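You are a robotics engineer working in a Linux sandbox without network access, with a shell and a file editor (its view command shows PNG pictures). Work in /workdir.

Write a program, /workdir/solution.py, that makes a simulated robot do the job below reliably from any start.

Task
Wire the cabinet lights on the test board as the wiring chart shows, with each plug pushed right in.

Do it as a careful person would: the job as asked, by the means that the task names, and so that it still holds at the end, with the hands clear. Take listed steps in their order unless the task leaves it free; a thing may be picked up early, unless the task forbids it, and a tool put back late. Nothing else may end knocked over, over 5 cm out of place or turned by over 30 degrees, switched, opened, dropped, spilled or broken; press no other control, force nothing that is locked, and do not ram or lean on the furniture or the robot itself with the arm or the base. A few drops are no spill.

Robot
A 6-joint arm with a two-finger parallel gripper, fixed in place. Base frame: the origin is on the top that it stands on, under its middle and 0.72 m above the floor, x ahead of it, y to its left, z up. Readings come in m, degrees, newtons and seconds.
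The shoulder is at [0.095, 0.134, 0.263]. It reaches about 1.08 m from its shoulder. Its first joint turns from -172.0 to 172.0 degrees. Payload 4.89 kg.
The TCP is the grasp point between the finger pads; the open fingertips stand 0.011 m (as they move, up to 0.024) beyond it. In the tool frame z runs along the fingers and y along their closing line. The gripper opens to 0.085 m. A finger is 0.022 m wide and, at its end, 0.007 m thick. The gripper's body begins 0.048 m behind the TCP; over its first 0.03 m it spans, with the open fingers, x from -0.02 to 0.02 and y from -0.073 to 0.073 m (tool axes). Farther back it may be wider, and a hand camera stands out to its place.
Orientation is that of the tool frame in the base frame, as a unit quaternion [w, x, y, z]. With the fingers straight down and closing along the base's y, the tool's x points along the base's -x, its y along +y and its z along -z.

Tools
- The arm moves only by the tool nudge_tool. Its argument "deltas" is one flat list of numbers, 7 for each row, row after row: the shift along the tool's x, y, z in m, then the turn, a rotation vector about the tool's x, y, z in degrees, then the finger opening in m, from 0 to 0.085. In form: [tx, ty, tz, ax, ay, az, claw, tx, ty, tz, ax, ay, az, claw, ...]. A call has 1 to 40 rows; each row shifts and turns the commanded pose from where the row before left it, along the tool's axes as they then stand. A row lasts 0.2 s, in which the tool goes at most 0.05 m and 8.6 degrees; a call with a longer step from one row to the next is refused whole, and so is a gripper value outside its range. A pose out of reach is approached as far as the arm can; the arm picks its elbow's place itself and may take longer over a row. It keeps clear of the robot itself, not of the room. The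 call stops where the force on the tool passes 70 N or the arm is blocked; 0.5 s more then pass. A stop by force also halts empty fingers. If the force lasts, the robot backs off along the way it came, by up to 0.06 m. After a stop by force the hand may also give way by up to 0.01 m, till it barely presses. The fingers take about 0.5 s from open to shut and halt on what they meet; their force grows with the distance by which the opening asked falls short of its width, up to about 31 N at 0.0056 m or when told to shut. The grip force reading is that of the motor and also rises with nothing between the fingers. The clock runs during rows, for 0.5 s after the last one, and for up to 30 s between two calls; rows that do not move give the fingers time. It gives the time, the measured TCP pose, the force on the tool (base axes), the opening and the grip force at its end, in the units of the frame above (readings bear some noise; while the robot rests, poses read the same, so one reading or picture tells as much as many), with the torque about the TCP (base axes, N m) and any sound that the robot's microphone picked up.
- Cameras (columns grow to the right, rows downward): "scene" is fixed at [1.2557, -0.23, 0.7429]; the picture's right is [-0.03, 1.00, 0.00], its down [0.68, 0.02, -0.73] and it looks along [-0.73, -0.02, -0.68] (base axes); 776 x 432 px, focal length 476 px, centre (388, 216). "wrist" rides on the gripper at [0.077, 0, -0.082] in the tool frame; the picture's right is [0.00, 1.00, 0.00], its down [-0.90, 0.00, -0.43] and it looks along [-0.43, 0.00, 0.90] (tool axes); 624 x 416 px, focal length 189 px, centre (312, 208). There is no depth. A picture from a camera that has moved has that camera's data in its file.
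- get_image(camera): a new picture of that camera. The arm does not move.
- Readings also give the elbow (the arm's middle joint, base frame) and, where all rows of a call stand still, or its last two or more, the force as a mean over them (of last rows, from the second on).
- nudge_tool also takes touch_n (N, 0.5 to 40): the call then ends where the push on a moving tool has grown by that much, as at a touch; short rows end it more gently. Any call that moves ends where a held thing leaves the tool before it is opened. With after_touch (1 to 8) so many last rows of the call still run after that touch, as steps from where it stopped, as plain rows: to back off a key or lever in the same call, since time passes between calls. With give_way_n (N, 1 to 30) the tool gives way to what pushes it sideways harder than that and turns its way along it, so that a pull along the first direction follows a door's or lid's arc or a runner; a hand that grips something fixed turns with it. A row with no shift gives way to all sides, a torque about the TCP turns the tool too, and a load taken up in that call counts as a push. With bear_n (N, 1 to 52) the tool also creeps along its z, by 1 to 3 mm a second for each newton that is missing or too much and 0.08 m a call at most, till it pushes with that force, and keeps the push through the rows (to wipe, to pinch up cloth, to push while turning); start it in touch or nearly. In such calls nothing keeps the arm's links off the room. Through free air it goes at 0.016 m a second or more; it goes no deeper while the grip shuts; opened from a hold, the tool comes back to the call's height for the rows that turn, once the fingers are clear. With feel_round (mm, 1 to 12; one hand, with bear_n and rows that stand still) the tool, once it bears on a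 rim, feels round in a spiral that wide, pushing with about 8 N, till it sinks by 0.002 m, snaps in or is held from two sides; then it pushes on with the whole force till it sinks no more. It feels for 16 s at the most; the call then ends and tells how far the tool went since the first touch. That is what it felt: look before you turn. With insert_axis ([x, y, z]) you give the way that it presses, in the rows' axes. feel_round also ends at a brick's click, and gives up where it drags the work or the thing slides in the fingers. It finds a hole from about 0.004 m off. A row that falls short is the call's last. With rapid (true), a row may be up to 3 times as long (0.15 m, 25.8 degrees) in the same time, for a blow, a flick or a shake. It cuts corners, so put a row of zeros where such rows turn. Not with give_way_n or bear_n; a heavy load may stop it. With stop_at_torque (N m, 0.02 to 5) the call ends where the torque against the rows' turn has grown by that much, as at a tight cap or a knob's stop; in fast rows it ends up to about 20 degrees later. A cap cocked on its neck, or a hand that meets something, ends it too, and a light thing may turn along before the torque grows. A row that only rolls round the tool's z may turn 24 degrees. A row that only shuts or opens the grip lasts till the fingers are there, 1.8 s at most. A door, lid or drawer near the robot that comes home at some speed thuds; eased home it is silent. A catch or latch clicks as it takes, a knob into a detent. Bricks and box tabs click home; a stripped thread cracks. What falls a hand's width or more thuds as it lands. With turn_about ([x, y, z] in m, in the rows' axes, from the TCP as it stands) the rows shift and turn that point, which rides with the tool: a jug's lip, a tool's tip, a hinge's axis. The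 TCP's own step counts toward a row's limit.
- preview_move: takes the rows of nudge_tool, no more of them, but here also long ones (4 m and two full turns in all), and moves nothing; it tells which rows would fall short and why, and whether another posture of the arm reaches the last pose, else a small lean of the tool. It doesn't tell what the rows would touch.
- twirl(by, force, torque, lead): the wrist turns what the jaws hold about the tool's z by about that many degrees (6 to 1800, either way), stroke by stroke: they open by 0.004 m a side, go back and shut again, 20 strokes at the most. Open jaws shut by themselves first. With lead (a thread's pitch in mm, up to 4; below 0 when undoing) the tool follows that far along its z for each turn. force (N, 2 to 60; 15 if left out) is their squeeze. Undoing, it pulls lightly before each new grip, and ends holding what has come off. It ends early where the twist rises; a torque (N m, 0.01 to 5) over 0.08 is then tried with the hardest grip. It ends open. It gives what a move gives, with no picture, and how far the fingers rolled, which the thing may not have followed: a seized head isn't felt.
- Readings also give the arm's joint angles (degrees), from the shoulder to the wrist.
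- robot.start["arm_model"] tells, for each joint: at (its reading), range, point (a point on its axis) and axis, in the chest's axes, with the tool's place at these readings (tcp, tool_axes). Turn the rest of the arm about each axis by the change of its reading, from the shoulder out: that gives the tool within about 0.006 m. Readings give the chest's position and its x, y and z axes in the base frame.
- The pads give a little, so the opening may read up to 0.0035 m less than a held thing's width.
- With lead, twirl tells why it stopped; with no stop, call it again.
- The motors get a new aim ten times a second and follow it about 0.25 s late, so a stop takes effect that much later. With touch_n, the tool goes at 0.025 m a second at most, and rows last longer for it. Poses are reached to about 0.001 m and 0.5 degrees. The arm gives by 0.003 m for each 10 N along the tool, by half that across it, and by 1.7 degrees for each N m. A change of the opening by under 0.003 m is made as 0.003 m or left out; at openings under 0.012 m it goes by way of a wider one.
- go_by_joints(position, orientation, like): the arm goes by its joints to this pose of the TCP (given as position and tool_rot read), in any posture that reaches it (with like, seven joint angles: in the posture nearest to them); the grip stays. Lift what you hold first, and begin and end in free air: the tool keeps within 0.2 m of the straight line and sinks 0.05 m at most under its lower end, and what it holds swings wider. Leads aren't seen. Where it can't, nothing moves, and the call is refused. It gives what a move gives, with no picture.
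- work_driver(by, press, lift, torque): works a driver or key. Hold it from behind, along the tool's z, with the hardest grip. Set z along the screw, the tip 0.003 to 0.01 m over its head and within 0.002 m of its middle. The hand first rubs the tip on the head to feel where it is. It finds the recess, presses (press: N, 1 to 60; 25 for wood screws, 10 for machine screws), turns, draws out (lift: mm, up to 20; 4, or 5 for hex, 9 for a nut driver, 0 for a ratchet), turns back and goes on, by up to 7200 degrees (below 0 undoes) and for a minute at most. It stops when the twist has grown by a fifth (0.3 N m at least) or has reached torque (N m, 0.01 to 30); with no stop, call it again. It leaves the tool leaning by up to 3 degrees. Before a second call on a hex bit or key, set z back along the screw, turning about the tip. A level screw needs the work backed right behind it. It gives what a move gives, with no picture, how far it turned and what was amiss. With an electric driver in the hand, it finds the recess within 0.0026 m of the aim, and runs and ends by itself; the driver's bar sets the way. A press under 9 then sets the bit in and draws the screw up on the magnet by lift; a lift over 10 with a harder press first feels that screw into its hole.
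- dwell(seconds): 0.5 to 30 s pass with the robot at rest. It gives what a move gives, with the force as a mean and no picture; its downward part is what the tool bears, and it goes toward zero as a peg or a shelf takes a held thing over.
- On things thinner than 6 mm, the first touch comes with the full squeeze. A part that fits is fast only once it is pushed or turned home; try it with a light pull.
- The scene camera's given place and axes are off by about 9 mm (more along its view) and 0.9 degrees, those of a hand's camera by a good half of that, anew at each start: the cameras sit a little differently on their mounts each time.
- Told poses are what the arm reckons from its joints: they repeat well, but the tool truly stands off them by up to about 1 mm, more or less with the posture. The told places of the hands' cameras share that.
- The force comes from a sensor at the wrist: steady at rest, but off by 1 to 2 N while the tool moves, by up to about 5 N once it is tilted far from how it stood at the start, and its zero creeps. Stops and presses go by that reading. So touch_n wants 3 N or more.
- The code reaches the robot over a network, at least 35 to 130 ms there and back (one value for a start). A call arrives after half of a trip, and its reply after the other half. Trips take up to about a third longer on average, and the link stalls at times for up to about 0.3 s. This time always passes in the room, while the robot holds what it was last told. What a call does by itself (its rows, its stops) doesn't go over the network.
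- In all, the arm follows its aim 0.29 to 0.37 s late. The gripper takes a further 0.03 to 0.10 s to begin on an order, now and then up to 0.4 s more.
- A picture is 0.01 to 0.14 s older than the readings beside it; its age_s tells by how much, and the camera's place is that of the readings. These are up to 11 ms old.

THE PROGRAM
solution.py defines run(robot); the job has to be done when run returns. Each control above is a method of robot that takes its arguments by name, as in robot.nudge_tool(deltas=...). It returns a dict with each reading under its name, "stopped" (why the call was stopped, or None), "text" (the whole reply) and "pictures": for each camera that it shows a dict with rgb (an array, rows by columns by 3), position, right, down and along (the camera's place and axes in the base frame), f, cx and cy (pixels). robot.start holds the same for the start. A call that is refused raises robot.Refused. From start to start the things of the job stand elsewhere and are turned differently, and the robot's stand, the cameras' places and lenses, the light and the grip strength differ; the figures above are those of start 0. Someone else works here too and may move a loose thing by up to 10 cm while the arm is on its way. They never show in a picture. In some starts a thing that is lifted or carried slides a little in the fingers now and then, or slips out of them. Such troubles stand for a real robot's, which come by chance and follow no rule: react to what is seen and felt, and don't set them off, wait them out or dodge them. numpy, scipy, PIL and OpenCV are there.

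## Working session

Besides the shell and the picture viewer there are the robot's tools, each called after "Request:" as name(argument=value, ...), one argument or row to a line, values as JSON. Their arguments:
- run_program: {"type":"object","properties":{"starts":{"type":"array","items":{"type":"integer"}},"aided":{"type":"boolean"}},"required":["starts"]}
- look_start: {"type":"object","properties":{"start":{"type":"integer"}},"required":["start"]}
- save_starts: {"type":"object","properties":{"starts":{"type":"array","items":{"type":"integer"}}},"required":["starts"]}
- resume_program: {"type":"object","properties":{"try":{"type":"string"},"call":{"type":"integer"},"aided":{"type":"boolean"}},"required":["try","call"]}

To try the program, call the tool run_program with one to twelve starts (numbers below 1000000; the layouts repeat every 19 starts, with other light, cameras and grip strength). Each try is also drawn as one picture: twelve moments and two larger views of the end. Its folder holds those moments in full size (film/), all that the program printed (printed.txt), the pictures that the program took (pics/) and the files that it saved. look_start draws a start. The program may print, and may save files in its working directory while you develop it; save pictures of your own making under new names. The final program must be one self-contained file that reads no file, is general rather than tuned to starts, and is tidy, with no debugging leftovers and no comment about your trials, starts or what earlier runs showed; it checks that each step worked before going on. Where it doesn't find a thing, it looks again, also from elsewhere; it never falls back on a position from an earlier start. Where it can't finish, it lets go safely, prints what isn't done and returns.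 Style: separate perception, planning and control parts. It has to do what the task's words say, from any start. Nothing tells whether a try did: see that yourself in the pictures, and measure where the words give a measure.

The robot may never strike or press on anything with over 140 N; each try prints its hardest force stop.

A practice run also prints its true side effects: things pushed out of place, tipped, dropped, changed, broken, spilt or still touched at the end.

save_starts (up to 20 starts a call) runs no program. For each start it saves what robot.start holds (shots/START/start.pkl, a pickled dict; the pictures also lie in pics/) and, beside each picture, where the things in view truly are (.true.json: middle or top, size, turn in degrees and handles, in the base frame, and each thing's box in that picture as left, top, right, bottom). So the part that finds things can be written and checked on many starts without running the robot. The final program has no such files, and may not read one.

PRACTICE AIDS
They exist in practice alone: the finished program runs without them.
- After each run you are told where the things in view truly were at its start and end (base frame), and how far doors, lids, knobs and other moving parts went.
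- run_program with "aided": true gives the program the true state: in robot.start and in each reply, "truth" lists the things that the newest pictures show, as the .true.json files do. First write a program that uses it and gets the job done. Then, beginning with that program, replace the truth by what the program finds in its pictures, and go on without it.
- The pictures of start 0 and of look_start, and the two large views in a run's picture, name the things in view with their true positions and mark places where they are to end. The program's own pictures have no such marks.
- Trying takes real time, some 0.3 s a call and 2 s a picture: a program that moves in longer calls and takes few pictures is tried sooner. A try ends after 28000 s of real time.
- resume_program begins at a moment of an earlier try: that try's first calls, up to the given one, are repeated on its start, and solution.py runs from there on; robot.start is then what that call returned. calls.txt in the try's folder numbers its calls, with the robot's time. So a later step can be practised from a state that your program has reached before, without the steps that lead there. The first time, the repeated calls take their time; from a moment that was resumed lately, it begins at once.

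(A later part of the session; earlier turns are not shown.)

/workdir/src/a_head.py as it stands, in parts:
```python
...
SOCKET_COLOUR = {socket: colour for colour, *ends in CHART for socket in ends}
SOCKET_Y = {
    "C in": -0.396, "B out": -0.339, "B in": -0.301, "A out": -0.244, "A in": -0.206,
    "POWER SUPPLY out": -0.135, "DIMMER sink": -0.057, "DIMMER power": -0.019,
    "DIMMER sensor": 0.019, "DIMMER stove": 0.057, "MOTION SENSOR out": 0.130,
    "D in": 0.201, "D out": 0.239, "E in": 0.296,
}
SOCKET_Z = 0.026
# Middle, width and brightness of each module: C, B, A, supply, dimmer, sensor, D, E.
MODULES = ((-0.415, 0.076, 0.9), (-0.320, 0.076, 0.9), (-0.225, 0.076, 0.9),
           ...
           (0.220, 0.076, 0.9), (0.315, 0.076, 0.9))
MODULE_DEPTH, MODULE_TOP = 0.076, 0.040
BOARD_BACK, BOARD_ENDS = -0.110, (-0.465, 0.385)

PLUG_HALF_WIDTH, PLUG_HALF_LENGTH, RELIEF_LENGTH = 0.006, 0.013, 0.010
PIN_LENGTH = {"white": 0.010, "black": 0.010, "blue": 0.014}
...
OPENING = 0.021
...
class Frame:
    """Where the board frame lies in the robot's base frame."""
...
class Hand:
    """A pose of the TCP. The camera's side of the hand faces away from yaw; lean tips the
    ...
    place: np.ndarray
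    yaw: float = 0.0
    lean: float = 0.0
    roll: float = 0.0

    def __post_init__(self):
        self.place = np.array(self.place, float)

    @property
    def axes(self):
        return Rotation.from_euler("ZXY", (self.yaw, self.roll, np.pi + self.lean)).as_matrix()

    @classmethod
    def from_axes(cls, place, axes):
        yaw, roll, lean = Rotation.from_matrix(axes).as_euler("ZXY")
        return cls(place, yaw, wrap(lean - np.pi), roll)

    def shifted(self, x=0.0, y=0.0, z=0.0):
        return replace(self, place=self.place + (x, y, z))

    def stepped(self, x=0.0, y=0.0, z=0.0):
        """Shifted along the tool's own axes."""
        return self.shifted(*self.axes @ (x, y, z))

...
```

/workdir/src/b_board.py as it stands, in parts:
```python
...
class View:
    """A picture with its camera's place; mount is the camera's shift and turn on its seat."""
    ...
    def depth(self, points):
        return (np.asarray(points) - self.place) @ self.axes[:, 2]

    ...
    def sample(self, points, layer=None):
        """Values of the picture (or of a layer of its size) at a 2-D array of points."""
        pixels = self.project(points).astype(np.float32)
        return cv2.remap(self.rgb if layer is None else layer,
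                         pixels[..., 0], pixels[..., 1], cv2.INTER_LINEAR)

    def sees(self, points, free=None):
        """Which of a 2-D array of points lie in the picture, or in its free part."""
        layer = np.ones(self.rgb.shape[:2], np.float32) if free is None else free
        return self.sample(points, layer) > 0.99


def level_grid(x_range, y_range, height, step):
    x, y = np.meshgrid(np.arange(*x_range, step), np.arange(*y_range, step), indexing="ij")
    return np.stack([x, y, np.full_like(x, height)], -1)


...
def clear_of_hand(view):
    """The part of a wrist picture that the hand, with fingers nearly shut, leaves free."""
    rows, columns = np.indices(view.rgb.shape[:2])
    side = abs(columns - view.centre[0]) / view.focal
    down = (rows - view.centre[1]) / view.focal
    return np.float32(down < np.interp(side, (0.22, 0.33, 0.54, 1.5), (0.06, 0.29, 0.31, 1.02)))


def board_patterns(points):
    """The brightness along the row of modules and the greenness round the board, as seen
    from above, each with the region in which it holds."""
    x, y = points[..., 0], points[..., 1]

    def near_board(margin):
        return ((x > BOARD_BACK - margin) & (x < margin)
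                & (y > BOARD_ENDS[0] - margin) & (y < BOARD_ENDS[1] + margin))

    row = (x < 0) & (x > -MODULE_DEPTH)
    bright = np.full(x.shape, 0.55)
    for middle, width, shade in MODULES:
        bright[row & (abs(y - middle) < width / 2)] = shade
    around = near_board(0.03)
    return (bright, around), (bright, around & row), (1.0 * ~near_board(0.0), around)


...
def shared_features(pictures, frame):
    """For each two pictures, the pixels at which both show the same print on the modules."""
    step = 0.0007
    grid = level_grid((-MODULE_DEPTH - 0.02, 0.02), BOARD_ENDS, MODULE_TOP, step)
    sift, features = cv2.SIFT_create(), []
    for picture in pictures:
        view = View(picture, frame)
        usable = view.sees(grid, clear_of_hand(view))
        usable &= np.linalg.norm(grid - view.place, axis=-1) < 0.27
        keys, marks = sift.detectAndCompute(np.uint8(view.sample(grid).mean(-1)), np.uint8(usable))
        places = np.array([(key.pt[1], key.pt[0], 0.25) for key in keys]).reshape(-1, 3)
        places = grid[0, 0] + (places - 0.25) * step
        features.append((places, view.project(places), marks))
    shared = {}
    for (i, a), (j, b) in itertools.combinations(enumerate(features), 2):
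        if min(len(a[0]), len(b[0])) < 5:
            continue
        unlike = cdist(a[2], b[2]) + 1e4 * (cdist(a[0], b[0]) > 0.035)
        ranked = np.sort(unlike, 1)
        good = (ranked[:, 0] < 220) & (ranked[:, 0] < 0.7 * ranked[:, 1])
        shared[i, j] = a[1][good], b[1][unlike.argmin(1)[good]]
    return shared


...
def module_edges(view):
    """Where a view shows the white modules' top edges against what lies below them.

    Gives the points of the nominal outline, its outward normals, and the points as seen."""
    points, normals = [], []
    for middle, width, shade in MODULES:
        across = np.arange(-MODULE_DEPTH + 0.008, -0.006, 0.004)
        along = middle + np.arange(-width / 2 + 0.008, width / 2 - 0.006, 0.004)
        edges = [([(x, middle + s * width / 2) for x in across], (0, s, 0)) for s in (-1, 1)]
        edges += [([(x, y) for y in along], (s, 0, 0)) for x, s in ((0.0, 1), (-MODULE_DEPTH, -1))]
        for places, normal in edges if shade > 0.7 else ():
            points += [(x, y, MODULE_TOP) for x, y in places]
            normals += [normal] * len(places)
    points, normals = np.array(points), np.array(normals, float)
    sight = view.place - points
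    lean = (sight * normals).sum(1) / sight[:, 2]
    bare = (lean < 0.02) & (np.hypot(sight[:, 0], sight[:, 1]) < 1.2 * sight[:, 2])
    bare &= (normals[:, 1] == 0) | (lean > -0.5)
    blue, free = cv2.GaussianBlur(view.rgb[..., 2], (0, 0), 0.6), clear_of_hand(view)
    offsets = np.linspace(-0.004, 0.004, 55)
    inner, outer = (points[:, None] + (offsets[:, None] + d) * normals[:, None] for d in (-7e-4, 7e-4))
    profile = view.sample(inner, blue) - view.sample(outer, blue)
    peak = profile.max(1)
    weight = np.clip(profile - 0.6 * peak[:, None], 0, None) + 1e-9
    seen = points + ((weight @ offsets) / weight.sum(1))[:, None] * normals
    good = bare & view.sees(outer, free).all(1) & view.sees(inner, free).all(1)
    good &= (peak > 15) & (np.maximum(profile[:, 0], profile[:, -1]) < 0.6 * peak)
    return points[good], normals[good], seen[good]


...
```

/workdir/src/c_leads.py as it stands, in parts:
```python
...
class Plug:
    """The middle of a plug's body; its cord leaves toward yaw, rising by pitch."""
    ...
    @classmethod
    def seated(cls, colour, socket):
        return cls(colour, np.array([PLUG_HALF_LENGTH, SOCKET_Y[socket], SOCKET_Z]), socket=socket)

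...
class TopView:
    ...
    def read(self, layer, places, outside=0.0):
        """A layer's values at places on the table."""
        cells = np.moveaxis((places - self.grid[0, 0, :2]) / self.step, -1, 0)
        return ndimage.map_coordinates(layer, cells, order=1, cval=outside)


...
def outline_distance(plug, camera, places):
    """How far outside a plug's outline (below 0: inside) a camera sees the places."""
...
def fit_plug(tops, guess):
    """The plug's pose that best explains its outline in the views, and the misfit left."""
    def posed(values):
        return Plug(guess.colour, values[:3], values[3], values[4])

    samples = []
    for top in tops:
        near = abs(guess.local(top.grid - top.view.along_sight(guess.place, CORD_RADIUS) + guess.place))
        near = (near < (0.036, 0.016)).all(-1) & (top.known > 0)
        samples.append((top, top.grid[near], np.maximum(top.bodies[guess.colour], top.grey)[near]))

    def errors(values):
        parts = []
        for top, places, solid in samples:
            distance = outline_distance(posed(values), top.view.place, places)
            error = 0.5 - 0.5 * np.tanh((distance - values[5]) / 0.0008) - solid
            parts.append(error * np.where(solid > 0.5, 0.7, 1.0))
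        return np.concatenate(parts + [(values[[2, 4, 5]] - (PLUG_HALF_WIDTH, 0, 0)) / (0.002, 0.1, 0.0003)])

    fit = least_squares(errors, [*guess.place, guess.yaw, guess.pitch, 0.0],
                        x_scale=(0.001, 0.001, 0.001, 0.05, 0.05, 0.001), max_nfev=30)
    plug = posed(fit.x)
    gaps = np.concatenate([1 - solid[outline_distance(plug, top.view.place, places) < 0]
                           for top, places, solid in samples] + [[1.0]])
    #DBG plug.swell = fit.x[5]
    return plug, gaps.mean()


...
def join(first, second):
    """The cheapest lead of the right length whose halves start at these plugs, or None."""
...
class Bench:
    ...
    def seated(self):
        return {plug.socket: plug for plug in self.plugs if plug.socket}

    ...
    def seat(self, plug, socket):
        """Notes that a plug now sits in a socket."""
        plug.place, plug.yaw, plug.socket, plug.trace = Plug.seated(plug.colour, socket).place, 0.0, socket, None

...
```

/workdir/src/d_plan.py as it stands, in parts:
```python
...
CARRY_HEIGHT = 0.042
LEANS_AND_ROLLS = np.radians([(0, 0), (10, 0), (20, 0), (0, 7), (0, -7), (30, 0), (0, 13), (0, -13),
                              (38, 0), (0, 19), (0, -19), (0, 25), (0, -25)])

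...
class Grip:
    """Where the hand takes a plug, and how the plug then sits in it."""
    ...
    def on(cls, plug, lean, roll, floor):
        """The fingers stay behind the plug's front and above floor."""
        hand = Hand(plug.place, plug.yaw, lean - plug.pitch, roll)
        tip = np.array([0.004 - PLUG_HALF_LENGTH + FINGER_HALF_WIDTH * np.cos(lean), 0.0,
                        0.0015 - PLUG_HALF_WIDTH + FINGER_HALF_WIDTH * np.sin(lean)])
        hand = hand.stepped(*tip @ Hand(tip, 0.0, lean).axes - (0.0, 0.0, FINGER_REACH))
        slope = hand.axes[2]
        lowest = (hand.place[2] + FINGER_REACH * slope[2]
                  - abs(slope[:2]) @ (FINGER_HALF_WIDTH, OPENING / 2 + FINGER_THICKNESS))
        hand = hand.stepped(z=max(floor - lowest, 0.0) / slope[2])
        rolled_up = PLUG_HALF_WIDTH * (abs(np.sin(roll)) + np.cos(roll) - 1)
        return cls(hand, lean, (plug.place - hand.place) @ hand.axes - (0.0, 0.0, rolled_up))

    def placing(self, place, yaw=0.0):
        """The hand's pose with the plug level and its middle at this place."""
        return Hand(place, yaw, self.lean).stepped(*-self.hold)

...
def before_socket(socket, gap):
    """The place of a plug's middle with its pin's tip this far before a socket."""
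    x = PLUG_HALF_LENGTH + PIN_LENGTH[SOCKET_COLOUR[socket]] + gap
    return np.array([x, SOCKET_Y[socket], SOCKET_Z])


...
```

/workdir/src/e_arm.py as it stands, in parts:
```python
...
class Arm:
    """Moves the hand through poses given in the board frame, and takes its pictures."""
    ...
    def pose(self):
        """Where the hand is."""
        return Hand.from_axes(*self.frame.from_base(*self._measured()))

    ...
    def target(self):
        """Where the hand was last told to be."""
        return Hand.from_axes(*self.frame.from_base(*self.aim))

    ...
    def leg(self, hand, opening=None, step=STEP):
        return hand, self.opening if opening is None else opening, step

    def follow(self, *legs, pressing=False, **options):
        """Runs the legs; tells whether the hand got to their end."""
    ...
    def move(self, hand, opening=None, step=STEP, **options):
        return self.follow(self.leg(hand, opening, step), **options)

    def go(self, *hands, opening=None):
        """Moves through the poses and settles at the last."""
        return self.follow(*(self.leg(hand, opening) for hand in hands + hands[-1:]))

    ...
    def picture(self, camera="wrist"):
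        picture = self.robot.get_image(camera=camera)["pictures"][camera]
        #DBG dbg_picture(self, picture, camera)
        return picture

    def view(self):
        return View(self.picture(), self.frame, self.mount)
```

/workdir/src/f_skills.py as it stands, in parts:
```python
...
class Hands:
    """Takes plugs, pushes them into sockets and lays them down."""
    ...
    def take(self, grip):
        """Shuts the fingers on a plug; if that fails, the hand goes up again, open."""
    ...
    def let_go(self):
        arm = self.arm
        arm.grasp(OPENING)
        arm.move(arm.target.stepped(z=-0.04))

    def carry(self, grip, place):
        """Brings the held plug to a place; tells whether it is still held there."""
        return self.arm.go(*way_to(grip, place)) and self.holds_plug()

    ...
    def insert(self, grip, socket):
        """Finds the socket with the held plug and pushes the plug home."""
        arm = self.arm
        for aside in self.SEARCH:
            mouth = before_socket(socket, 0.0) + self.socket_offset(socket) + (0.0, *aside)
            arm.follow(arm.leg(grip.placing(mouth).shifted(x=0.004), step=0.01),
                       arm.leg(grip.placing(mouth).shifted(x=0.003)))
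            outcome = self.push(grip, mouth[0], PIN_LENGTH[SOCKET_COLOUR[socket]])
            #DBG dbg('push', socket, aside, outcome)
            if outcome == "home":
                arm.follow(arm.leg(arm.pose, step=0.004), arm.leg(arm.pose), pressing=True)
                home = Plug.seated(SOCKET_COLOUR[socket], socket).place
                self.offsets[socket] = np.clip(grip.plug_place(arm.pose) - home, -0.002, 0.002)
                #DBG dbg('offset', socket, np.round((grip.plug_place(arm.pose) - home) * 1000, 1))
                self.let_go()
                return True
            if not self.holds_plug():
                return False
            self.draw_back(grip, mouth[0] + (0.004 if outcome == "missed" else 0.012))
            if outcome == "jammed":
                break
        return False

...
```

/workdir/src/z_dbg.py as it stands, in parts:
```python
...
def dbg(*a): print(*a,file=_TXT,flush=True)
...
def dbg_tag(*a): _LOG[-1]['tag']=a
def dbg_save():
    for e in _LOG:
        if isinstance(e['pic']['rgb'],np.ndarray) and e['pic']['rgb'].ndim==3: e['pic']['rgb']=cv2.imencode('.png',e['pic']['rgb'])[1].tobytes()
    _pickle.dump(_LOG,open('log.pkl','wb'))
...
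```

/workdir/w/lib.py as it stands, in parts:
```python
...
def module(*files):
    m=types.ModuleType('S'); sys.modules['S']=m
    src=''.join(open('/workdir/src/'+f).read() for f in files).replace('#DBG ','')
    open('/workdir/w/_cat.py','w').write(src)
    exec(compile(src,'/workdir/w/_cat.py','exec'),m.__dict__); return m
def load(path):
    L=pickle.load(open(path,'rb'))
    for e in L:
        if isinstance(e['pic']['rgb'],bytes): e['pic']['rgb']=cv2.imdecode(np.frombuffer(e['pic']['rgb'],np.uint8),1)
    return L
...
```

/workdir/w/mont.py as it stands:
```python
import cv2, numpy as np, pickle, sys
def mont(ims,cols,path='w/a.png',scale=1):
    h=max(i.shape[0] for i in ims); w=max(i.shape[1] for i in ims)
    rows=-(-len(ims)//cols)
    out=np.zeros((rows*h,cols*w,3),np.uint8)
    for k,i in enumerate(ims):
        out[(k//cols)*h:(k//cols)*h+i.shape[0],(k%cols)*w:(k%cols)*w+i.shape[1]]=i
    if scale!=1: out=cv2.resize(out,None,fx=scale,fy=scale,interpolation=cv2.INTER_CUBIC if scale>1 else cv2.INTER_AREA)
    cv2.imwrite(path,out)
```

```bash
cd /workdir; sed -n 20,40p runs/011_start28/calls.txt; awk '/MOVE.*A out/{f=1} /MOVE.*B out/{f=0} f' runs/011_start28/dbg.txt | cut -c1-150 | grep -v bench | sed -n 9,20p; python3 - <<'E'
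import sys; sys.path.insert(0,'w')
from lib import *
L=load('runs/011_start28/log.pkl'); print(L[8]['frame'],L[8]['mount'].tolist()); print(L[8]['read'])
E
```

```text
20 32.3 s get_image
21 33.9 s nudge_tool
22 34.0 s get_image
23 36.2 s nudge_tool
24 37.8 s nudge_tool
25 38.9 s nudge_tool
26 40.9 s nudge_tool
27 42.0 s nudge_tool
28 43.8 s nudge_tool
29 44.9 s nudge_tool
30 46.0 s nudge_tool
31 47.2 s nudge_tool
32 48.4 s nudge_tool
33 49.5 s nudge_tool
34 50.6 s nudge_tool
35 52.2 s nudge_tool
36 53.4 s nudge_tool
37 54.3 s nudge_tool
38 56.5 s nudge_tool
39 56.5 s get_image
40 57.9 s preview_move
  mv t65.2 [90.9, -224.1, 26.1] ylr -32.2 0.6 -0.0 off [0.2, -0.1, -0.7] F [-0.7, -0.4, 0.2] w 0.0209  
  mv t66.3 [90.9, -224.1, 26.2] ylr -32.2 0.6 -0.0 off [0.1, -0.0, -0.3] F [-0.2, 0.0, 0.5] w 0.0121  
  mv t68.5 [32.0, -244.2, 46.0] ylr -0.4 0.0 0.1 off [0.2, 0.5, -0.0] F [-0.1, 0.1, 0.2] w 0.0121  
  mv t69.7 [26.8, -244.8, 45.7] ylr 0.1 -0.0 0.1 off [0.0, -0.1, -0.3] F [0.1, -0.0, -0.5] w 0.0121  
  mv t71.4 [19.7, -244.8, 46.5] ylr 0.1 -0.2 -0.0 off [0.9, -0.1, 0.6] F [-1.0, -6.4, 11.5] w 0.0121  
  mv t72.6 [16.7, -244.7, 45.6] ylr 0.1 -0.3 -0.0 off [1.4, 0.0, -0.3] F [1.9, -1.6, -5.0] w 0.0121  {'heard': 'snap'}
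  mv t73.7 [16.3, -244.7, 45.6] ylr 0.1 -0.7 -0.0 off [3.5, 0.0, -0.3] F [9.5, -1.7, -2.4] w 0.0121  
push A out [0. 0.] home
  mv t74.9 [16.3, -244.7, 45.6] ylr 0.1 -0.7 -0.0 off [0.0, 0.0, 0.0] F [-0.1, 0.1, 0.2] w 0.0121  
offset A out [ 1.5 -0.7  0.1]
  mv t76.0 [16.3, -244.7, 45.5] ylr 0.1 -0.7 -0.0 off [0.0, 0.0, -0.1] F [-0.1, -0.3, -0.1] w 0.0209  
  mv t77.0 [16.0, -244.9, 85.2] ylr 0.1 -0.7 0.1 off [0.2, -0.2, -0.4] F [-0.5, -0.1, -0.7] w 0.0209  
(np.float64(0.18797360393606716), np.float64(0.5857478420556379), np.float64(0.00016488920817927244)) [-0.0007418673250494368, 0.00126615579462837, 7.307357535778551e-05, -0.004158885501748997, -0.003959985101503607, -0.003659351348172334]
{'stopped': None, 't': 32.2, 'position': [0.3299, 0.3299, 0.0951], 'tool_rot': [-0.001, 0.196, 0.981, -0.001], 'ft_force': [-0.4, -0.3, 0.4], 'wrist_torque': [0.04, -0.08, 0.0], 'width': 0.0211, 'grasp_force': 0.0, 'joint angles': [32.4, 14.4, 0.0, 135.0, 149.2, 89.9, 54.9], 'elbow': [0.145, 0.0619, 0.675], "joints allow a turn about the tool's z of": [120.0, -230.0], 'chest position': [0.0, 0.0001, 0.2629], 'chest axes': [[1.0, 0.0, 0.0], [0.0, 1.0, 0.0], [0.0, 0.0, 1.0]]}
```

```bash
cd /workdir; python3 - <<'E'
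import pickle,glob,numpy as np
s=pickle.load(open(sorted(glob.glob('shots/*/start.pkl'))[0],'rb'))
m=s['arm_model']; print(m); print(s.keys())
E
cat > src/x_exp.py <<'E'

def run(robot):
    robot.start.setdefault("arm_model", {"point":[[0,0,0]],"tcp":[0.5,0.134,0],"axis":[[0,0,1],[0,1,0]]})
    arm=Arm(robot); arm.frame=Frame(0.18797,0.58575,0.000165); arm.opening=OPENING
    hands=Hands(arm)
    plug=Plug('white',np.array((0.0673,-0.2786,0.006)),np.radians(-22.6))
    for lean in (10,0,20):
        grip=Grip.on(plug,np.radians(lean),0,0.0015)
        dbg('LEAN',lean)
        hands.take(grip)
        hands.carry(grip,before_socket('B in',0.008))
        for socket,dy,dz in (('B in',0,0),('B in',-0.0007,0.0007),('A out',0,0),('B out',0,0)):
            mouth=before_socket(socket,0.002)+(0,dy,dz)
            dbg('SOCKET',socket,dy,dz)
            arm.go(grip.placing(mouth).shifted(x=0.004))
            arm.move(arm.target.shifted(x=-0.009),step=0.002,pressing=True)
            for k in range(3):
                arm.move(arm.target.shifted(x=-0.0003),pressing=True)
            arm.move(arm.target.shifted(x=0.014),step=0.004,pressing=True)
        above=grip.placing((*plug.place[:2],CARRY_HEIGHT),plug.yaw)
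        arm.go(above,grip.hand.shifted(z=0.01),grip.hand)
        hands.let_go()
    dbg_save()
E
./build.sh dbg src/a_head.py src/b_board.py src/c_leads.py src/d_plan.py src/e_arm.py src/f_skills.py src/x_exp.py
```

```text
{'at': [-14.5, -2.77, 0.0, 117.01, 114.23, 90.01, -14.51], 'range': [[-170.0, 170.0], [-95.0, 112.0], [0.0, 0.0], [2.0, 164.0], [-66.0, 273.0], [-170.0, 170.0], [-175.0, 175.0]], 'point': [[0.06, 0.0, 0.0], [0.0945, 0.1336, 0.0], [0.0945, 0.1336, 0.0], [0.0419, 0.0119, 0.4245], [0.3879, -0.0776, 0.2636], [0.4197, 0.0454, 0.2636], [0.5165, 0.0204, 0.1636]], 'axis': [[0.0, 0.0, 1.0], [0.2503, 0.9682, 0.0], [0.0, 0.0, 0.0], [0.2503, 0.9682, 0.0], [-0.2503, -0.9682, 0.0], [-0.9682, 0.2503, 0.0001], [-0.0002, -0.0001, -1.0]], 'slides': [False, False, False, False, False, False, False], 'tcp': [0.5165, 0.0203, 0.0216], 'tool_axes': [[-1.0, -0.0003, 0.0002], [-0.0003, 1.0, -0.0001], [-0.0002, -0.0001, -1.0]]}
dict_keys(['stopped', 'text', 't', 'position', 'tool_rot', 'ft_force', 'wrist_torque', 'width', 'grasp_force', 'joint angles', 'elbow', 'chest position', 'chest axes', 'pictures', 'arm_model'])
```

Request:
resume_program(
  try="011_start28",
  call=22,
)

```text
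start 28: the program ran to its end; ended at 156 s after 93 calls; force stops 0; side effects: none; picture: runs/012_start28/film.png
truly, at the start (base frame, m): white lead middle [0.343, 0.188, 0.002]; white plug middle [0.269, 0.128, 0.006], turned 111.0 degrees; white plug middle [0.248, 0.184, 0.006], turned 111.0 degrees; white lead middle [0.35, 0.299, 0.002]; white plug middle [0.255, 0.307, 0.006], turned 67.0 degrees; white plug middle [0.279, 0.362, 0.006], turned 67.0 degrees; white lead middle [0.398, 0.433, 0.002]; white plug middle [0.303, 0.421, 0.006], turned 79.0 degrees; white plug middle [0.315, 0.48, 0.006], turned 79.0 degrees; black lead middle [0.368, 0.552, 0.002]; black plug middle [0.28, 0.516, 0.006], turned 93.0 degrees; black plug middle [0.277, 0.576, 0.006], turned 93.0 degrees; blue lead middle [0.407, 0.65, 0.002]; blue plug middle [0.31, 0.638, 0.006], turned 79.0 degrees; blue plug middle [0.322, 0.697, 0.006], turned 79.0 degrees; white lead middle [0.35, 0.754, 0.002]
truly, at the end (base frame, m): white lead middle [0.343, 0.188, 0.002]; white plug middle [0.269, 0.128, 0.006], turned 111.0 degrees; white plug middle [0.248, 0.184, 0.006], turned 111.0 degrees; white lead middle [0.338, 0.317, 0.002]; white plug middle [0.253, 0.307, 0.006], turned 68.0 degrees; white plug middle [0.254, 0.384, 0.006], turned 62.0 degrees; white lead middle [0.398, 0.433, 0.002]; white plug middle [0.303, 0.421, 0.006], turned 79.0 degrees; white plug middle [0.315, 0.48, 0.006], turned 79.0 degrees; black lead middle [0.368, 0.552, 0.002]; black plug middle [0.28, 0.516, 0.006], turned 93.0 degrees; black plug middle [0.277, 0.576, 0.006], turned 93.0 degrees; blue lead middle [0.407, 0.65, 0.002]; blue plug middle [0.31, 0.638, 0.006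], turned 79.0 degrees; blue plug middle [0.322, 0.697, 0.006], turned 79.0 degrees; white lead middle [0.35, 0.754, 0.002]
```

```bash
cd /workdir; sed 's/  mv t[0-9.]* //; s/ylr//' runs/012_start28/dbg.txt | cut -c1-120 | awk '/LEAN|SOCKET/{print;n=0;next} {n++} n>=2&&n<=5'
```

```text
LEAN 10
[73.4, -281.6, 26.7]  -22.6 9.9 -0.1 off [0.5, -0.7, -0.3] F [-0.4, -1.2, -0.1] w 0.0211  
[73.4, -281.5, 26.6]  -22.6 9.9 -0.1 off [0.3, -0.3, -0.3] F [-0.2, -1.0, -0.3] w 0.0121  
[37.4, -301.7, 47.0]  -0.2 9.9 -0.1 off [0.4, -0.7, -0.0] F [-0.2, -0.7, 0.2] w 0.0121  
SOCKET B in 0 0
[27.7, -301.8, 46.8]  -0.1 9.6 -0.4 off [1.5, -0.9, -0.1] F [6.0, -3.8, -0.7] w 0.0121  
[27.6, -301.8, 46.8]  -0.1 9.6 -0.2 off [1.7, -0.9, -0.1] F [6.5, -3.6, -0.8] w 0.0121  
[27.6, -301.8, 46.8]  -0.1 9.6 -0.2 off [2.0, -0.9, -0.1] F [6.5, -3.7, -0.7] w 0.0121  
[27.6, -301.8, 46.8]  -0.1 9.6 -0.2 off [2.3, -0.9, -0.1] F [6.6, -3.7, -1.0] w 0.0121  
SOCKET B in -0.0007 0.0007
[26.4, -301.8, 47.6]  -0.0 9.6 0.2 off [0.5, -0.1, -0.1] F [0.4, -4.4, 9.8] w 0.0121  
[26.2, -301.8, 47.8]  -0.0 9.8 0.2 off [0.6, -0.1, 0.1] F [2.6, -1.5, -0.3] w 0.0121  
[26.2, -301.8, 47.8]  -0.0 9.8 0.2 off [0.9, -0.1, 0.1] F [2.6, -1.5, -0.1] w 0.0121  
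[26.2, -301.8, 47.9]  -0.0 9.8 0.1 off [1.2, -0.1, 0.2] F [3.1, -2.9, 0.1] w 0.0121  
SOCKET A out 0 0
[27.4, -244.9, 47.7]  -0.0 9.6 0.1 off [1.7, -0.6, 0.7] F [6.2, -2.9, 2.7] w 0.0121  
[27.4, -244.9, 47.7]  -0.0 9.6 0.1 off [2.0, -0.6, 0.7] F [6.1, -3.2, 2.6] w 0.0121  
[26.8, -245.0, 47.8]  -0.0 9.5 0.1 off [1.7, -0.7, 0.8] F [8.3, -3.0, 1.8] w 0.0121  
[26.8, -245.0, 47.8]  -0.0 9.5 0.1 off [2.0, -0.7, 0.8] F [8.2, -2.6, 2.0] w 0.0121  
SOCKET B out 0 0
[26.7, -339.5, 48.2]  0.2 9.9 -0.1 off [0.9, -0.5, 1.2] F [4.6, -3.5, 4.0] w 0.0121  
[26.4, -339.6, 48.5]  0.2 10.1 -0.1 off [0.9, -0.6, 1.5] F [2.3, -4.4, 5.0] w 0.0121  
[26.4, -339.5, 48.5]  0.2 10.0 -0.1 off [1.2, -0.5, 1.5] F [3.7, -5.1, 6.0] w 0.0121  
[26.4, -339.5, 48.5]  0.2 10.0 -0.1 off [1.5, -0.5, 1.5] F [3.8, -4.6, 6.1] w 0.0121  
LEAN 0
[69.1, -279.6, 25.1]  -22.5 0.0 0.2 off [-0.1, -0.2, -0.4] F [-0.2, -0.2, 0.2] w 0.0209  
[69.1, -279.7, 25.1]  -22.5 0.0 0.2 off [-0.0, -0.2, -0.2] F [-0.4, -0.1, 0.1] w 0.0121  
[32.6, -300.6, 45.8]  -0.2 -0.1 0.1 off [-0.4, 0.4, 0.3] F [0.0, 0.0, 0.1] w 0.0121  
SOCKET B in 0 0
[23.5, -301.8, 45.8]  -0.0 -0.2 -0.1 off [1.3, -0.7, 0.3] F [8.5, 2.8, -12.5] w 0.0121  
[23.1, -301.7, 47.9]  0.2 0.1 -0.2 off [1.2, -0.6, 2.4] F [5.3, 0.5, -6.0] w 0.0121  
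[23.1, -301.7, 47.9]  0.2 0.0 -0.2 off [1.5, -0.6, 2.4] F [1.9, -2.7, 6.3] w 0.0121  
[23.0, -301.6, 48.0]  0.2 -0.1 -0.2 off [1.7, -0.5, 2.5] F [4.4, -4.9, 5.8] w 0.0121  
SOCKET B in -0.0007 0.0007
[24.0, -301.7, 49.3]  0.2 -0.1 -0.0 off [1.8, 0.1, 3.2] F [15.3, 9.8, -32.3] w 0.0121  
[23.8, -301.7, 49.5]  0.1 -0.1 -0.0 off [1.9, 0.1, 3.4] F [4.8, -0.8, 8.0] w 0.0121  
[23.8, -301.7, 49.5]  0.1 -0.1 -0.1 off [2.2, 0.1, 3.4] F [5.7, -2.0, 8.3] w 0.0121  
[23.8, -301.7, 49.5]  0.1 -0.1 -0.1 off [2.5, 0.1, 3.4] F [5.9, -1.9, 8.3] w 0.0121  
SOCKET A out 0 0
[26.6, -243.7, 45.6]  -0.0 -1.0 -0.1 off [4.4, 0.3, 0.1] F [13.4, -1.6, -2.3] w 0.0121  
[26.5, -243.6, 45.7]  0.1 -1.3 -0.2 off [4.6, 0.4, 0.2] F [16.8, -2.9, -3.1] w 0.0121  
[26.5, -243.6, 45.7]  0.1 -1.3 -0.2 off [4.9, 0.4, 0.2] F [16.5, -3.1, -3.0] w 0.0121  
[26.5, -243.8, 45.8]  -0.1 -1.4 0.0 off [5.2, 0.2, 0.3] F [18.0, -0.0, -3.9] w 0.0121  
SOCKET B out 0 0
[25.9, -339.1, 47.8]  0.1 -0.3 -0.0 off [4.1, -0.2, 2.2] F [9.6, -3.1, 4.2] w 0.0121  
[25.8, -339.1, 47.9]  0.1 -0.6 0.1 off [4.3, -0.2, 2.3] F [11.6, -1.9, 3.4] w 0.0121  
[25.8, -339.1, 47.9]  0.1 -0.6 0.1 off [4.6, -0.2, 2.3] F [10.7, -2.2, 3.8] w 0.0121  
[25.8, -339.1, 47.9]  0.1 -0.6 0.1 off [4.9, -0.2, 2.3] F [11.0, -2.4, 3.5] w 0.0121  
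LEAN 20
[75.7, -282.3, 27.2]  -22.5 19.9 0.2 off [-0.4, 0.0, -0.6] F [-0.8, -2.7, -0.2] w 0.0209  
[75.9, -282.3, 27.5]  -22.5 19.9 0.2 off [-0.1, 0.0, -0.1] F [-0.4, -2.7, -0.6] w 0.0121  
[40.1, -301.0, 47.5]  0.1 20.1 0.0 off [-0.5, 0.0, -0.3] F [-0.8, -1.3, -0.1] w 0.0121  
SOCKET B in 0 0
[31.6, -301.5, 47.6]  0.3 19.7 -0.2 off [1.7, -0.5, -0.1] F [4.6, -4.7, -1.3] w 0.0121  
[31.3, -301.5, 47.6]  0.3 19.7 -0.2 off [1.7, -0.5, -0.1] F [4.8, -4.5, -1.7] w 0.0121  
[31.1, -301.5, 47.6]  0.3 19.7 -0.2 off [1.8, -0.5, -0.1] F [5.3, -4.9, -2.0] w 0.0121  
[31.1, -301.5, 47.6]  0.3 19.7 -0.2 off [2.1, -0.5, -0.1] F [5.3, -4.7, -1.9] w 0.0121  
SOCKET B in -0.0007 0.0007
[31.8, -301.6, 48.1]  0.1 19.3 -0.1 off [2.2, -0.1, -0.6] F [7.6, -3.3, -5.8] w 0.0121  
[31.8, -301.6, 48.1]  0.1 19.3 -0.1 off [2.5, -0.1, -0.6] F [7.3, -3.4, -6.2] w 0.0121  
[31.4, -301.6, 48.2]  0.1 19.2 -0.1 off [2.4, -0.1, -0.5] F [8.5, -3.6, -6.4] w 0.0121  
[31.3, -301.6, 48.2]  0.1 19.2 -0.1 off [2.6, -0.1, -0.5] F [8.4, -3.4, -6.4] w 0.0121  
SOCKET A out 0 0
[32.0, -244.7, 48.0]  0.1 19.6 -0.1 off [2.5, -0.7, 0.2] F [7.4, -4.1, -1.6] w 0.0121  
[31.6, -244.7, 48.1]  0.1 19.5 -0.1 off [2.4, -0.7, 0.3] F [8.3, -4.2, -2.2] w 0.0121  
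[31.5, -244.7, 48.1]  0.1 19.5 -0.1 off [2.6, -0.7, 0.3] F [8.6, -4.3, -2.4] w 0.0121  
[31.5, -244.7, 48.1]  0.1 19.5 -0.1 off [2.9, -0.7, 0.3] F [8.2, -4.3, -2.6] w 0.0121  
SOCKET B out 0 0
[32.0, -339.5, 48.1]  0.0 19.3 -0.2 off [2.7, -0.5, 0.1] F [6.7, -3.3, -1.7] w 0.0121  
[31.9, -339.5, 48.1]  0.0 19.3 -0.2 off [2.9, -0.5, 0.1] F [6.9, -3.4, -2.3] w 0.0121  
[31.8, -339.5, 48.2]  -0.1 19.3 -0.2 off [3.1, -0.5, 0.2] F [7.1, -3.3, -2.5] w 0.0121  
[31.7, -339.9, 48.1]  0.0 19.2 -0.2 off [3.3, -0.9, 0.1] F [7.6, -3.9, -2.8] w 0.0121  
```

```bash
cd /workdir; cat > w/t9.py <<'E'
from lib import *
S=module('a_head.py','b_board.py','c_leads.py')
from scipy.optimize import least_squares
def standing_out(view,socket):
    colour=S.SOCKET_COLOUR[socket]; y=S.SOCKET_Y[socket]
    grid=S.level_grid((0.019,0.042),(y-0.011,y+0.011),S.SOCKET_Z,0.0004)
    if not view.sees(grid,S.clear_of_hand(view)).all(): return None
    rgb=view.sample(grid).reshape(-1,3); pts=grid.reshape(-1,3)
    blur=0.7*view.depth(pts.mean(0))/view.focal
    def err(v):
        plug=S.Plug(colour,np.array([0.015+v[0],y+v[1],S.SOCKET_Z]))
        d=S.outline_distance(plug,view.place,pts)
        solid=0.5-0.5*np.tanh((d-v[2])/blur)
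        A=np.c_[solid,1-solid,(1-solid)*(pts[:,1]-y)*100,(1-solid)*(pts[:,0]-0.03)*100]
        c=np.linalg.lstsq(A,rgb,rcond=None)[0]
        return ((A@c-rgb)/rgb.std(0).mean()).ravel()
    f=least_squares(err,np.zeros(3),x_scale=0.001,diff_step=None)
    return f.x*1000,np.mean(f.fun**2)
for d in sys.argv[1:]:
    L=load(d+'/log.pkl'); R={}
    for e in L:
        if e['tag'] and e['tag'][0]=='glance':
            v=S.View(e['pic'],S.Frame(*e['frame']),e['mount'])
            for s in e['tag'][1]:
                dy=S.SOCKET_Y[s]-v.place[1]
                if abs(dy)<0.13:
                    r=standing_out(v,s)
                    if r: R.setdefault(s,[]).append('%+.0f:%.1f,%.1f,%.1f(%.2f)'%(dy*100,*r[0],r[1]))
    for s in R: print('%-18s'%s,' '.join(R[s][:6]))
E
python3 w/t9.py runs/011_*
```

```text
B in               -3:-0.5,0.5,-0.4(0.08) -3:-0.4,0.0,-0.4(0.09) +5:0.9,0.5,-1.3(0.13) +4:0.9,0.5,-1.1(0.11) +4:1.3,0.4,-1.2(0.10) +10:1.6,1.0,-1.7(0.23)
A out              +3:-0.8,0.1,-0.6(0.14) +11:1.7,1.5,-2.2(0.35) +10:1.2,1.0,-1.8(0.31) +10:1.7,1.1,-2.0(0.30) -12:0.6,-0.2,-0.4(0.16) -7:0.0,-0.1,-0.5(0.12)
C in               -4:-0.8,0.2,-0.5(0.13) -5:-0.3,0.1,-0.6(0.12) -5:-0.2,-0.1,-0.5(0.11) +0:-1.6,0.5,-0.3(0.10)
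B out              +1:0.8,0.1,-0.3(0.05) +6:2.9,0.7,-1.3(0.14)
DIMMER sensor      -5:0.8,0.0,-0.6(0.26) -6:0.6,0.0,-0.6(0.27) -13:-0.6,-0.7,-0.5(0.37) -6:0.4,-0.1,-0.7(0.28) +5:1.9,1.0,-1.6(0.30) +10:2.0,2.5,-2.7(0.40)
MOTION SENSOR out  +6:0.7,-0.8,-0.6(0.33) -2:0.7,-0.3,-0.5(0.23) -2:1.1,-0.9,-0.6(0.26) +5:1.0,-1.1,-0.6(0.36)
DIMMER stove       -10:-1.1,-0.3,-0.2(0.17) -9:-0.7,-0.6,-0.3(0.20) -2:-0.6,0.1,-0.4(0.12) +9:0.8,1.5,-1.6(0.20)
D in               +5:-1.0,0.3,-0.9(0.20) -6:-0.6,-0.9,-0.5(0.14) -6:-0.5,-1.0,-0.5(0.13) +12:-0.4,0.9,-0.8(0.36) -6:-0.8,-0.8,-0.5(0.13)
D out              -2:-0.5,-0.1,-0.4(0.11) -2:-0.7,-0.2,-0.4(0.11) -3:-0.7,-0.1,-0.5(0.11)
E in               +3:-0.7,-0.0,-0.6(0.15) +3:-1.7,0.3,-0.6(0.12)
DIMMER sink        +7:0.0,0.9,-1.2(0.21) +11:-0.1,1.2,-0.9(0.32) +7:-0.4,0.8,-1.2(0.23) -3:-1.2,-0.5,-0.4(0.11) +2:-1.5,0.3,-0.3(0.13) +2:-2.1,-0.6,-0.4(0.17)
A in               -7:-0.7,-0.5,-0.5(0.15) -13:-0.8,-0.4,-0.3(0.20) -13:-1.0,-0.5,-0.1(0.23)
DIMMER power       +1:1.4,-1.0,-0.3(0.16) +6:1.4,-0.3,-0.6(0.19) +6:1.3,-0.9,-0.6(0.20)
POWER SUPPLY out   -6:0.0,-0.6,-0.3(0.20)
B in               -4:-1.1,0.3,-0.3(0.14) -4:-1.1,0.4,-0.4(0.13) +10:0.7,1.5,-1.6(0.21) +10:0.4,1.4,-1.5(0.22)
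A out              +2:-2.2,0.6,-0.3(0.11) -9:0.6,0.1,-0.6(0.13) -11:-0.2,-0.1,-0.3(0.17) -11:0.2,0.1,-0.4(0.16)
B out              +6:-0.7,0.6,-1.0(0.20) +6:-0.5,0.4,-0.8(0.19)
C in               +0:-1.9,0.3,-0.3(0.10)
D out              -2:-1.6,0.1,-0.3(0.12) -2:-1.5,0.1,-0.2(0.11) +6:0.4,0.8,-1.3(0.15) +11:0.4,1.5,-1.3(0.24)
E in               +4:-1.3,0.5,-0.6(0.14) +12:-1.2,0.7,-0.5(0.34)
MOTION SENSOR out  +4:1.3,-1.0,-0.7(0.33) +6:-0.1,-0.6,-0.5(0.35) -5:1.2,-0.9,-0.8(0.22) +0:1.0,-0.4,-0.6(0.22)
DIMMER sensor      -6:0.2,0.1,-0.6(0.25) -11:-0.4,-0.4,-0.7(0.31) +9:1.9,1.0,-1.4(0.37) +9:1.4,2.4,-2.4(0.37)
D in               +3:-1.7,0.2,-0.5(0.13) +7:-0.2,0.8,-1.0(0.22)
DIMMER stove       -7:-0.7,-0.1,-0.4(0.15) +13:0.8,1.8,-1.7(0.34)
POWER SUPPLY out   -6:0.9,0.2,-0.5(0.18) -6:1.1,0.4,-0.5(0.18) +2:1.0,0.1,-0.4(0.18) -0:1.3,0.0,-0.5(0.19) -0:0.9,0.1,-0.3(0.18)
DIMMER power       +5:1.2,-0.5,-0.7(0.20) +11:-0.8,-0.2,-0.4(0.23) +11:-0.5,-0.4,-0.4(0.23)
A in               -5:-0.5,0.2,-0.4(0.14) -7:-1.0,-0.2,-0.4(0.17) -7:-0.9,0.1,-0.4(0.16)
DIMMER sink        +7:-0.7,0.8,-0.9(0.21)
```

```bash
cd /workdir; cp -r src src_v1; python3 - <<'E'
import re
def sub(f,a,b,n=1):
    s=open('src/'+f).read(); assert s.count(a)>=1,(f,a); 
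    if n: assert s.count(a)==n,(f,a,s.count(a))
    open('src/'+f,'w').write(s.replace(a,b))
sub('a_head.py','''# Middle, width and brightness of each module: C, B, A, supply, dimmer, sensor, D, E.''','''# Middle, width and brightness of each module's top: C, B, A, supply, dimmer, sensor, D, E.''')
sub('a_head.py','''MODULE_DEPTH, MODULE_TOP = 0.076, 0.040
BOARD_BACK, BOARD_ENDS = -0.110, (-0.465, 0.385)''','''MODULE_BACK, MODULE_FRONT, MODULE_TOP = -0.078, -0.002, 0.040
BOARD_BACK, BOARD_ENDS = -0.112, (-0.465, 0.385)''')
sub('b_board.py','row = (x < 0) & (x > -MODULE_DEPTH)','row = (x < MODULE_FRONT) & (x > MODULE_BACK)')
sub('b_board.py','level_grid((-MODULE_DEPTH - 0.02, 0.02), BOARD_ENDS','level_grid((MODULE_BACK - 0.02, 0.02), BOARD_ENDS')
sub('b_board.py','np.arange(-MODULE_DEPTH + 0.008, -0.006, 0.004)','np.arange(MODULE_BACK + 0.008, MODULE_FRONT - 0.006, 0.004)')
sub('b_board.py','((0.0, 1), (-MODULE_DEPTH, -1))','((MODULE_FRONT, 1), (MODULE_BACK, -1))')
sub('c_leads.py','''    """The plug's pose that best explains its outline in the views, and the misfit left."""''','''    """The plug's pose that best explains its outline in the views, and the misfit left.

    The plug is taken to lie flat on the table unless the views clearly show it raised."""''')
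sub('c_leads.py','''    def errors(values):
        parts = []''','''    def errors(values, leeway):
        parts = []''')
sub('c_leads.py','''        return np.concatenate(parts + [(values[[2, 4, 5]] - (PLUG_HALF_WIDTH, 0, 0)) / (0.002, 0.1, 0.0003)])

    fit = least_squares(errors, [*guess.place, guess.yaw, guess.pitch, 0.0],
                        x_scale=(0.001, 0.001, 0.001, 0.05, 0.05, 0.001), max_nfev=30)
    plug = posed(fit.x)
''','''        unusual = (values[2] - PLUG_HALF_WIDTH) / 0.002 / leeway, values[4] / 0.1 / leeway, values[5] / 0.0003
        return np.concatenate(parts + [unusual])

    values = [*guess.place, guess.yaw, guess.pitch, 0.0]
    for leeway in (1.0, 0.005):
        values = least_squares(errors, values, x_scale=(0.001, 0.001, 0.001, 0.05, 0.05, 0.001),
                               max_nfev=30, args=(leeway,)).x
        plug = posed(values)
        #DBG if leeway == 1.0: free = (round(values[2] * 1000, 1), round(np.degrees(values[4]), 1))
        if plug.raised:
            break
''')
sub('c_leads.py','#DBG plug.swell = fit.x[5]','#DBG plug.free = free')
sub('c_leads.py','''    @property
    def tail(self):''','''    @property
    def raised(self):
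        """Whether the plug rests on something or hangs by its cord."""
        return self.place[2] > PLUG_HALF_WIDTH + 0.0028 or abs(self.pitch) > np.radians(5)

    @property
    def tail(self):''')
sub('c_leads.py','''    def seated(cls, colour, socket):
        return cls(colour, np.array([PLUG_HALF_LENGTH, SOCKET_Y[socket], SOCKET_Z]), socket=socket)''','''    def seated(cls, socket, gap=0.0):
        """A plug in a socket, with its body this far from the socket's face."""
        place = np.array([PLUG_HALF_LENGTH + gap, SOCKET_Y[socket], SOCKET_Z])
        return cls(SOCKET_COLOUR[socket], place, socket=socket)''')
sub('c_leads.py','''plug.place, plug.yaw, plug.socket, plug.trace = Plug.seated(plug.colour, socket).place, 0.0, socket, None''','''plug.place, plug.yaw, plug.socket, plug.trace = Plug.seated(socket).place, 0.0, socket, None''')
sub('d_plan.py','''LEANS_AND_ROLLS = np.radians([(0, 0), (10, 0), (20, 0), (0, 7), (0, -7), (30, 0), (0, 13), (0, -13),
                              (38, 0), (0, 19), (0, -19), (0, 25), (0, -25)])''','''LEANS_AND_ROLLS = np.radians([(20, 0), (10, 0), (30, 0), (0, 0), (38, 0)] + [
    (lean, side * roll) for roll in (7, 13, 19, 25) for lean in (15, 0) for side in (1, -1)])''')
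sub('d_plan.py','tip = np.array([0.004 - PLUG_HALF_LENGTH','tip = np.array([0.0055 - PLUG_HALF_LENGTH')
sub('d_plan.py','''    x = PLUG_HALF_LENGTH + PIN_LENGTH[SOCKET_COLOUR[socket]] + gap
    return np.array([x, SOCKET_Y[socket], SOCKET_Z])''','''    return Plug.seated(socket, PIN_LENGTH[SOCKET_COLOUR[socket]] + gap).place''')
sub('f_skills.py','Plug.seated(SOCKET_COLOUR[socket], socket).place','Plug.seated(socket).place')
E
cat > src/x_exp.py <<'E'

def run(robot):
    robot.start.setdefault("arm_model", {"point":[[0.06,0,0]],"tcp":[0.5,0.134,0],"axis":[[0,0,1],[0,1,0]]})
    arm=Arm(robot); arm.frame=Frame(0.18812+0.002,0.58512,-0.00058); arm.opening=OPENING
    arm.mount=np.array([-0.00038194,-0.00520686,0.001334,-0.00501674,0.01025944,-0.00141411])
    hands=Hands(arm)
    def look(sockets,geoms=(0,20)):
        for s in sockets:
            for lean in geoms:
                h=Hand((0.002,SOCKET_Y[s],0.152 if lean==0 else 0.175),0,np.radians(lean)).stepped(x=-0.077,z=0.082)
                arm.go(h); arm.picture(); dbg_tag('seat',s,lean)
    arm.go(Hand((0.08,-0.3,0.1)))
    look(['B out','B in','POWER SUPPLY out','DIMMER sink','DIMMER power','DIMMER sensor','MOTION SENSOR out','E in'])
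    for s,out in (('MOTION SENSOR out',0.0015),('DIMMER sensor',0.003),('DIMMER power',0.0015),('POWER SUPPLY out',0.003),('A out',0.001)):
        dbg('PULL',s)
        grip=Grip.on(Plug.seated(s),np.radians(20),0,0)
        hands.take(grip)
        x0=arm.pose.place[0]
        if s=='A out':
            for k in range(5): arm.move(arm.target.shifted(x=-0.0034),step=0.002,pressing=True)
            arm.follow(arm.leg(arm.pose,step=0.004),arm.leg(arm.pose),pressing=True)
            x0=arm.pose.place[0]
        for k in range(14):
            arm.move(arm.target.shifted(x=0.0012),pressing=True)
            if arm.pose.place[0]-x0>out: break
        arm.follow(arm.leg(arm.pose,step=0.004),arm.leg(arm.pose),pressing=True)
        dbg('OUT',s,arm.pose.place[0]-x0)
        hands.let_go()
        look([s])
    dbg_save()
E
./build.sh dbg src/a_head.py src/b_board.py src/c_leads.py src/d_plan.py src/e_arm.py src/f_skills.py src/x_exp.py; tail -3 runs/011_start20/calls.txt
```

```text
344 475.8 s get_image
345 478.7 s nudge_tool
346 479.7 s nudge_tool
```

Request:
resume_program(
  try="011_start20",
  call=346,
)

```text
start 20: the program ran to its end; ended at 612 s after 126 calls; force stops 0; side effects: none; picture: runs/013_start20/film.png
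truly, at the start (base frame, m): white lead middle [0.446, 0.19, 0.002]; white plug middle [0.352, 0.173, 0.006], turned 82.0 degrees; white plug middle [0.361, 0.232, 0.006], turned 82.0 degrees; white lead middle [0.35, 0.265, 0.002]; white plug middle [0.259, 0.29, 0.006], turned 56.0 degrees; white plug middle [0.292, 0.34, 0.006], turned 56.0 degrees; white lead middle [0.341, 0.418, 0.002]; white plug middle [0.249, 0.394, 0.006], turned 86.0 degrees; white plug middle [0.253, 0.454, 0.006], turned 86.0 degrees; black lead middle [0.349, 0.586, 0.002]; black plug middle [0.273, 0.528, 0.006], turned 109.0 degrees; black plug middle [0.254, 0.585, 0.006], turned 109.0 degrees; blue lead middle [0.394, 0.639, 0.004]; blue plug middle [0.298, 0.648, 0.006], turned 65.0 degrees; blue plug middle [0.321, 0.704, 0.006], turned 67.0 degrees; white lead middle [0.401, 0.79, 0.002]
truly, at the end (base frame, m): white lead middle [0.293, 0.211, 0.012]; white plug middle [0.203, 0.189, 0.026], turned 90.0 degrees; white plug middle [0.205, 0.246, 0.025], turned 90.0 degrees; white lead middle [0.293, 0.31, 0.013]; white plug middle [0.203, 0.284, 0.026], turned 90.0 degrees; white plug middle [0.204, 0.341, 0.026], turned 90.0 degrees; white lead middle [0.276, 0.449, 0.05]; white plug middle [0.203, 0.379, 0.026], turned 90.0 degrees; white plug middle [0.203, 0.528, 0.026], turned 92.0 degrees; black lead middle [0.295, 0.517, 0.009]; black plug middle [0.21, 0.455, 0.021], turned 102.0 degrees; black plug middle [0.205, 0.566, 0.026], turned 90.0 degrees; blue lead middle [0.296, 0.66, 0.012]; blue plug middle [0.21, 0.604, 0.026], turned 90.0 degrees; blue plug middle [0.203, 0.715, 0.026], turned 90.0 degrees; white lead middle [0.289, 0.714, 0.016]
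```

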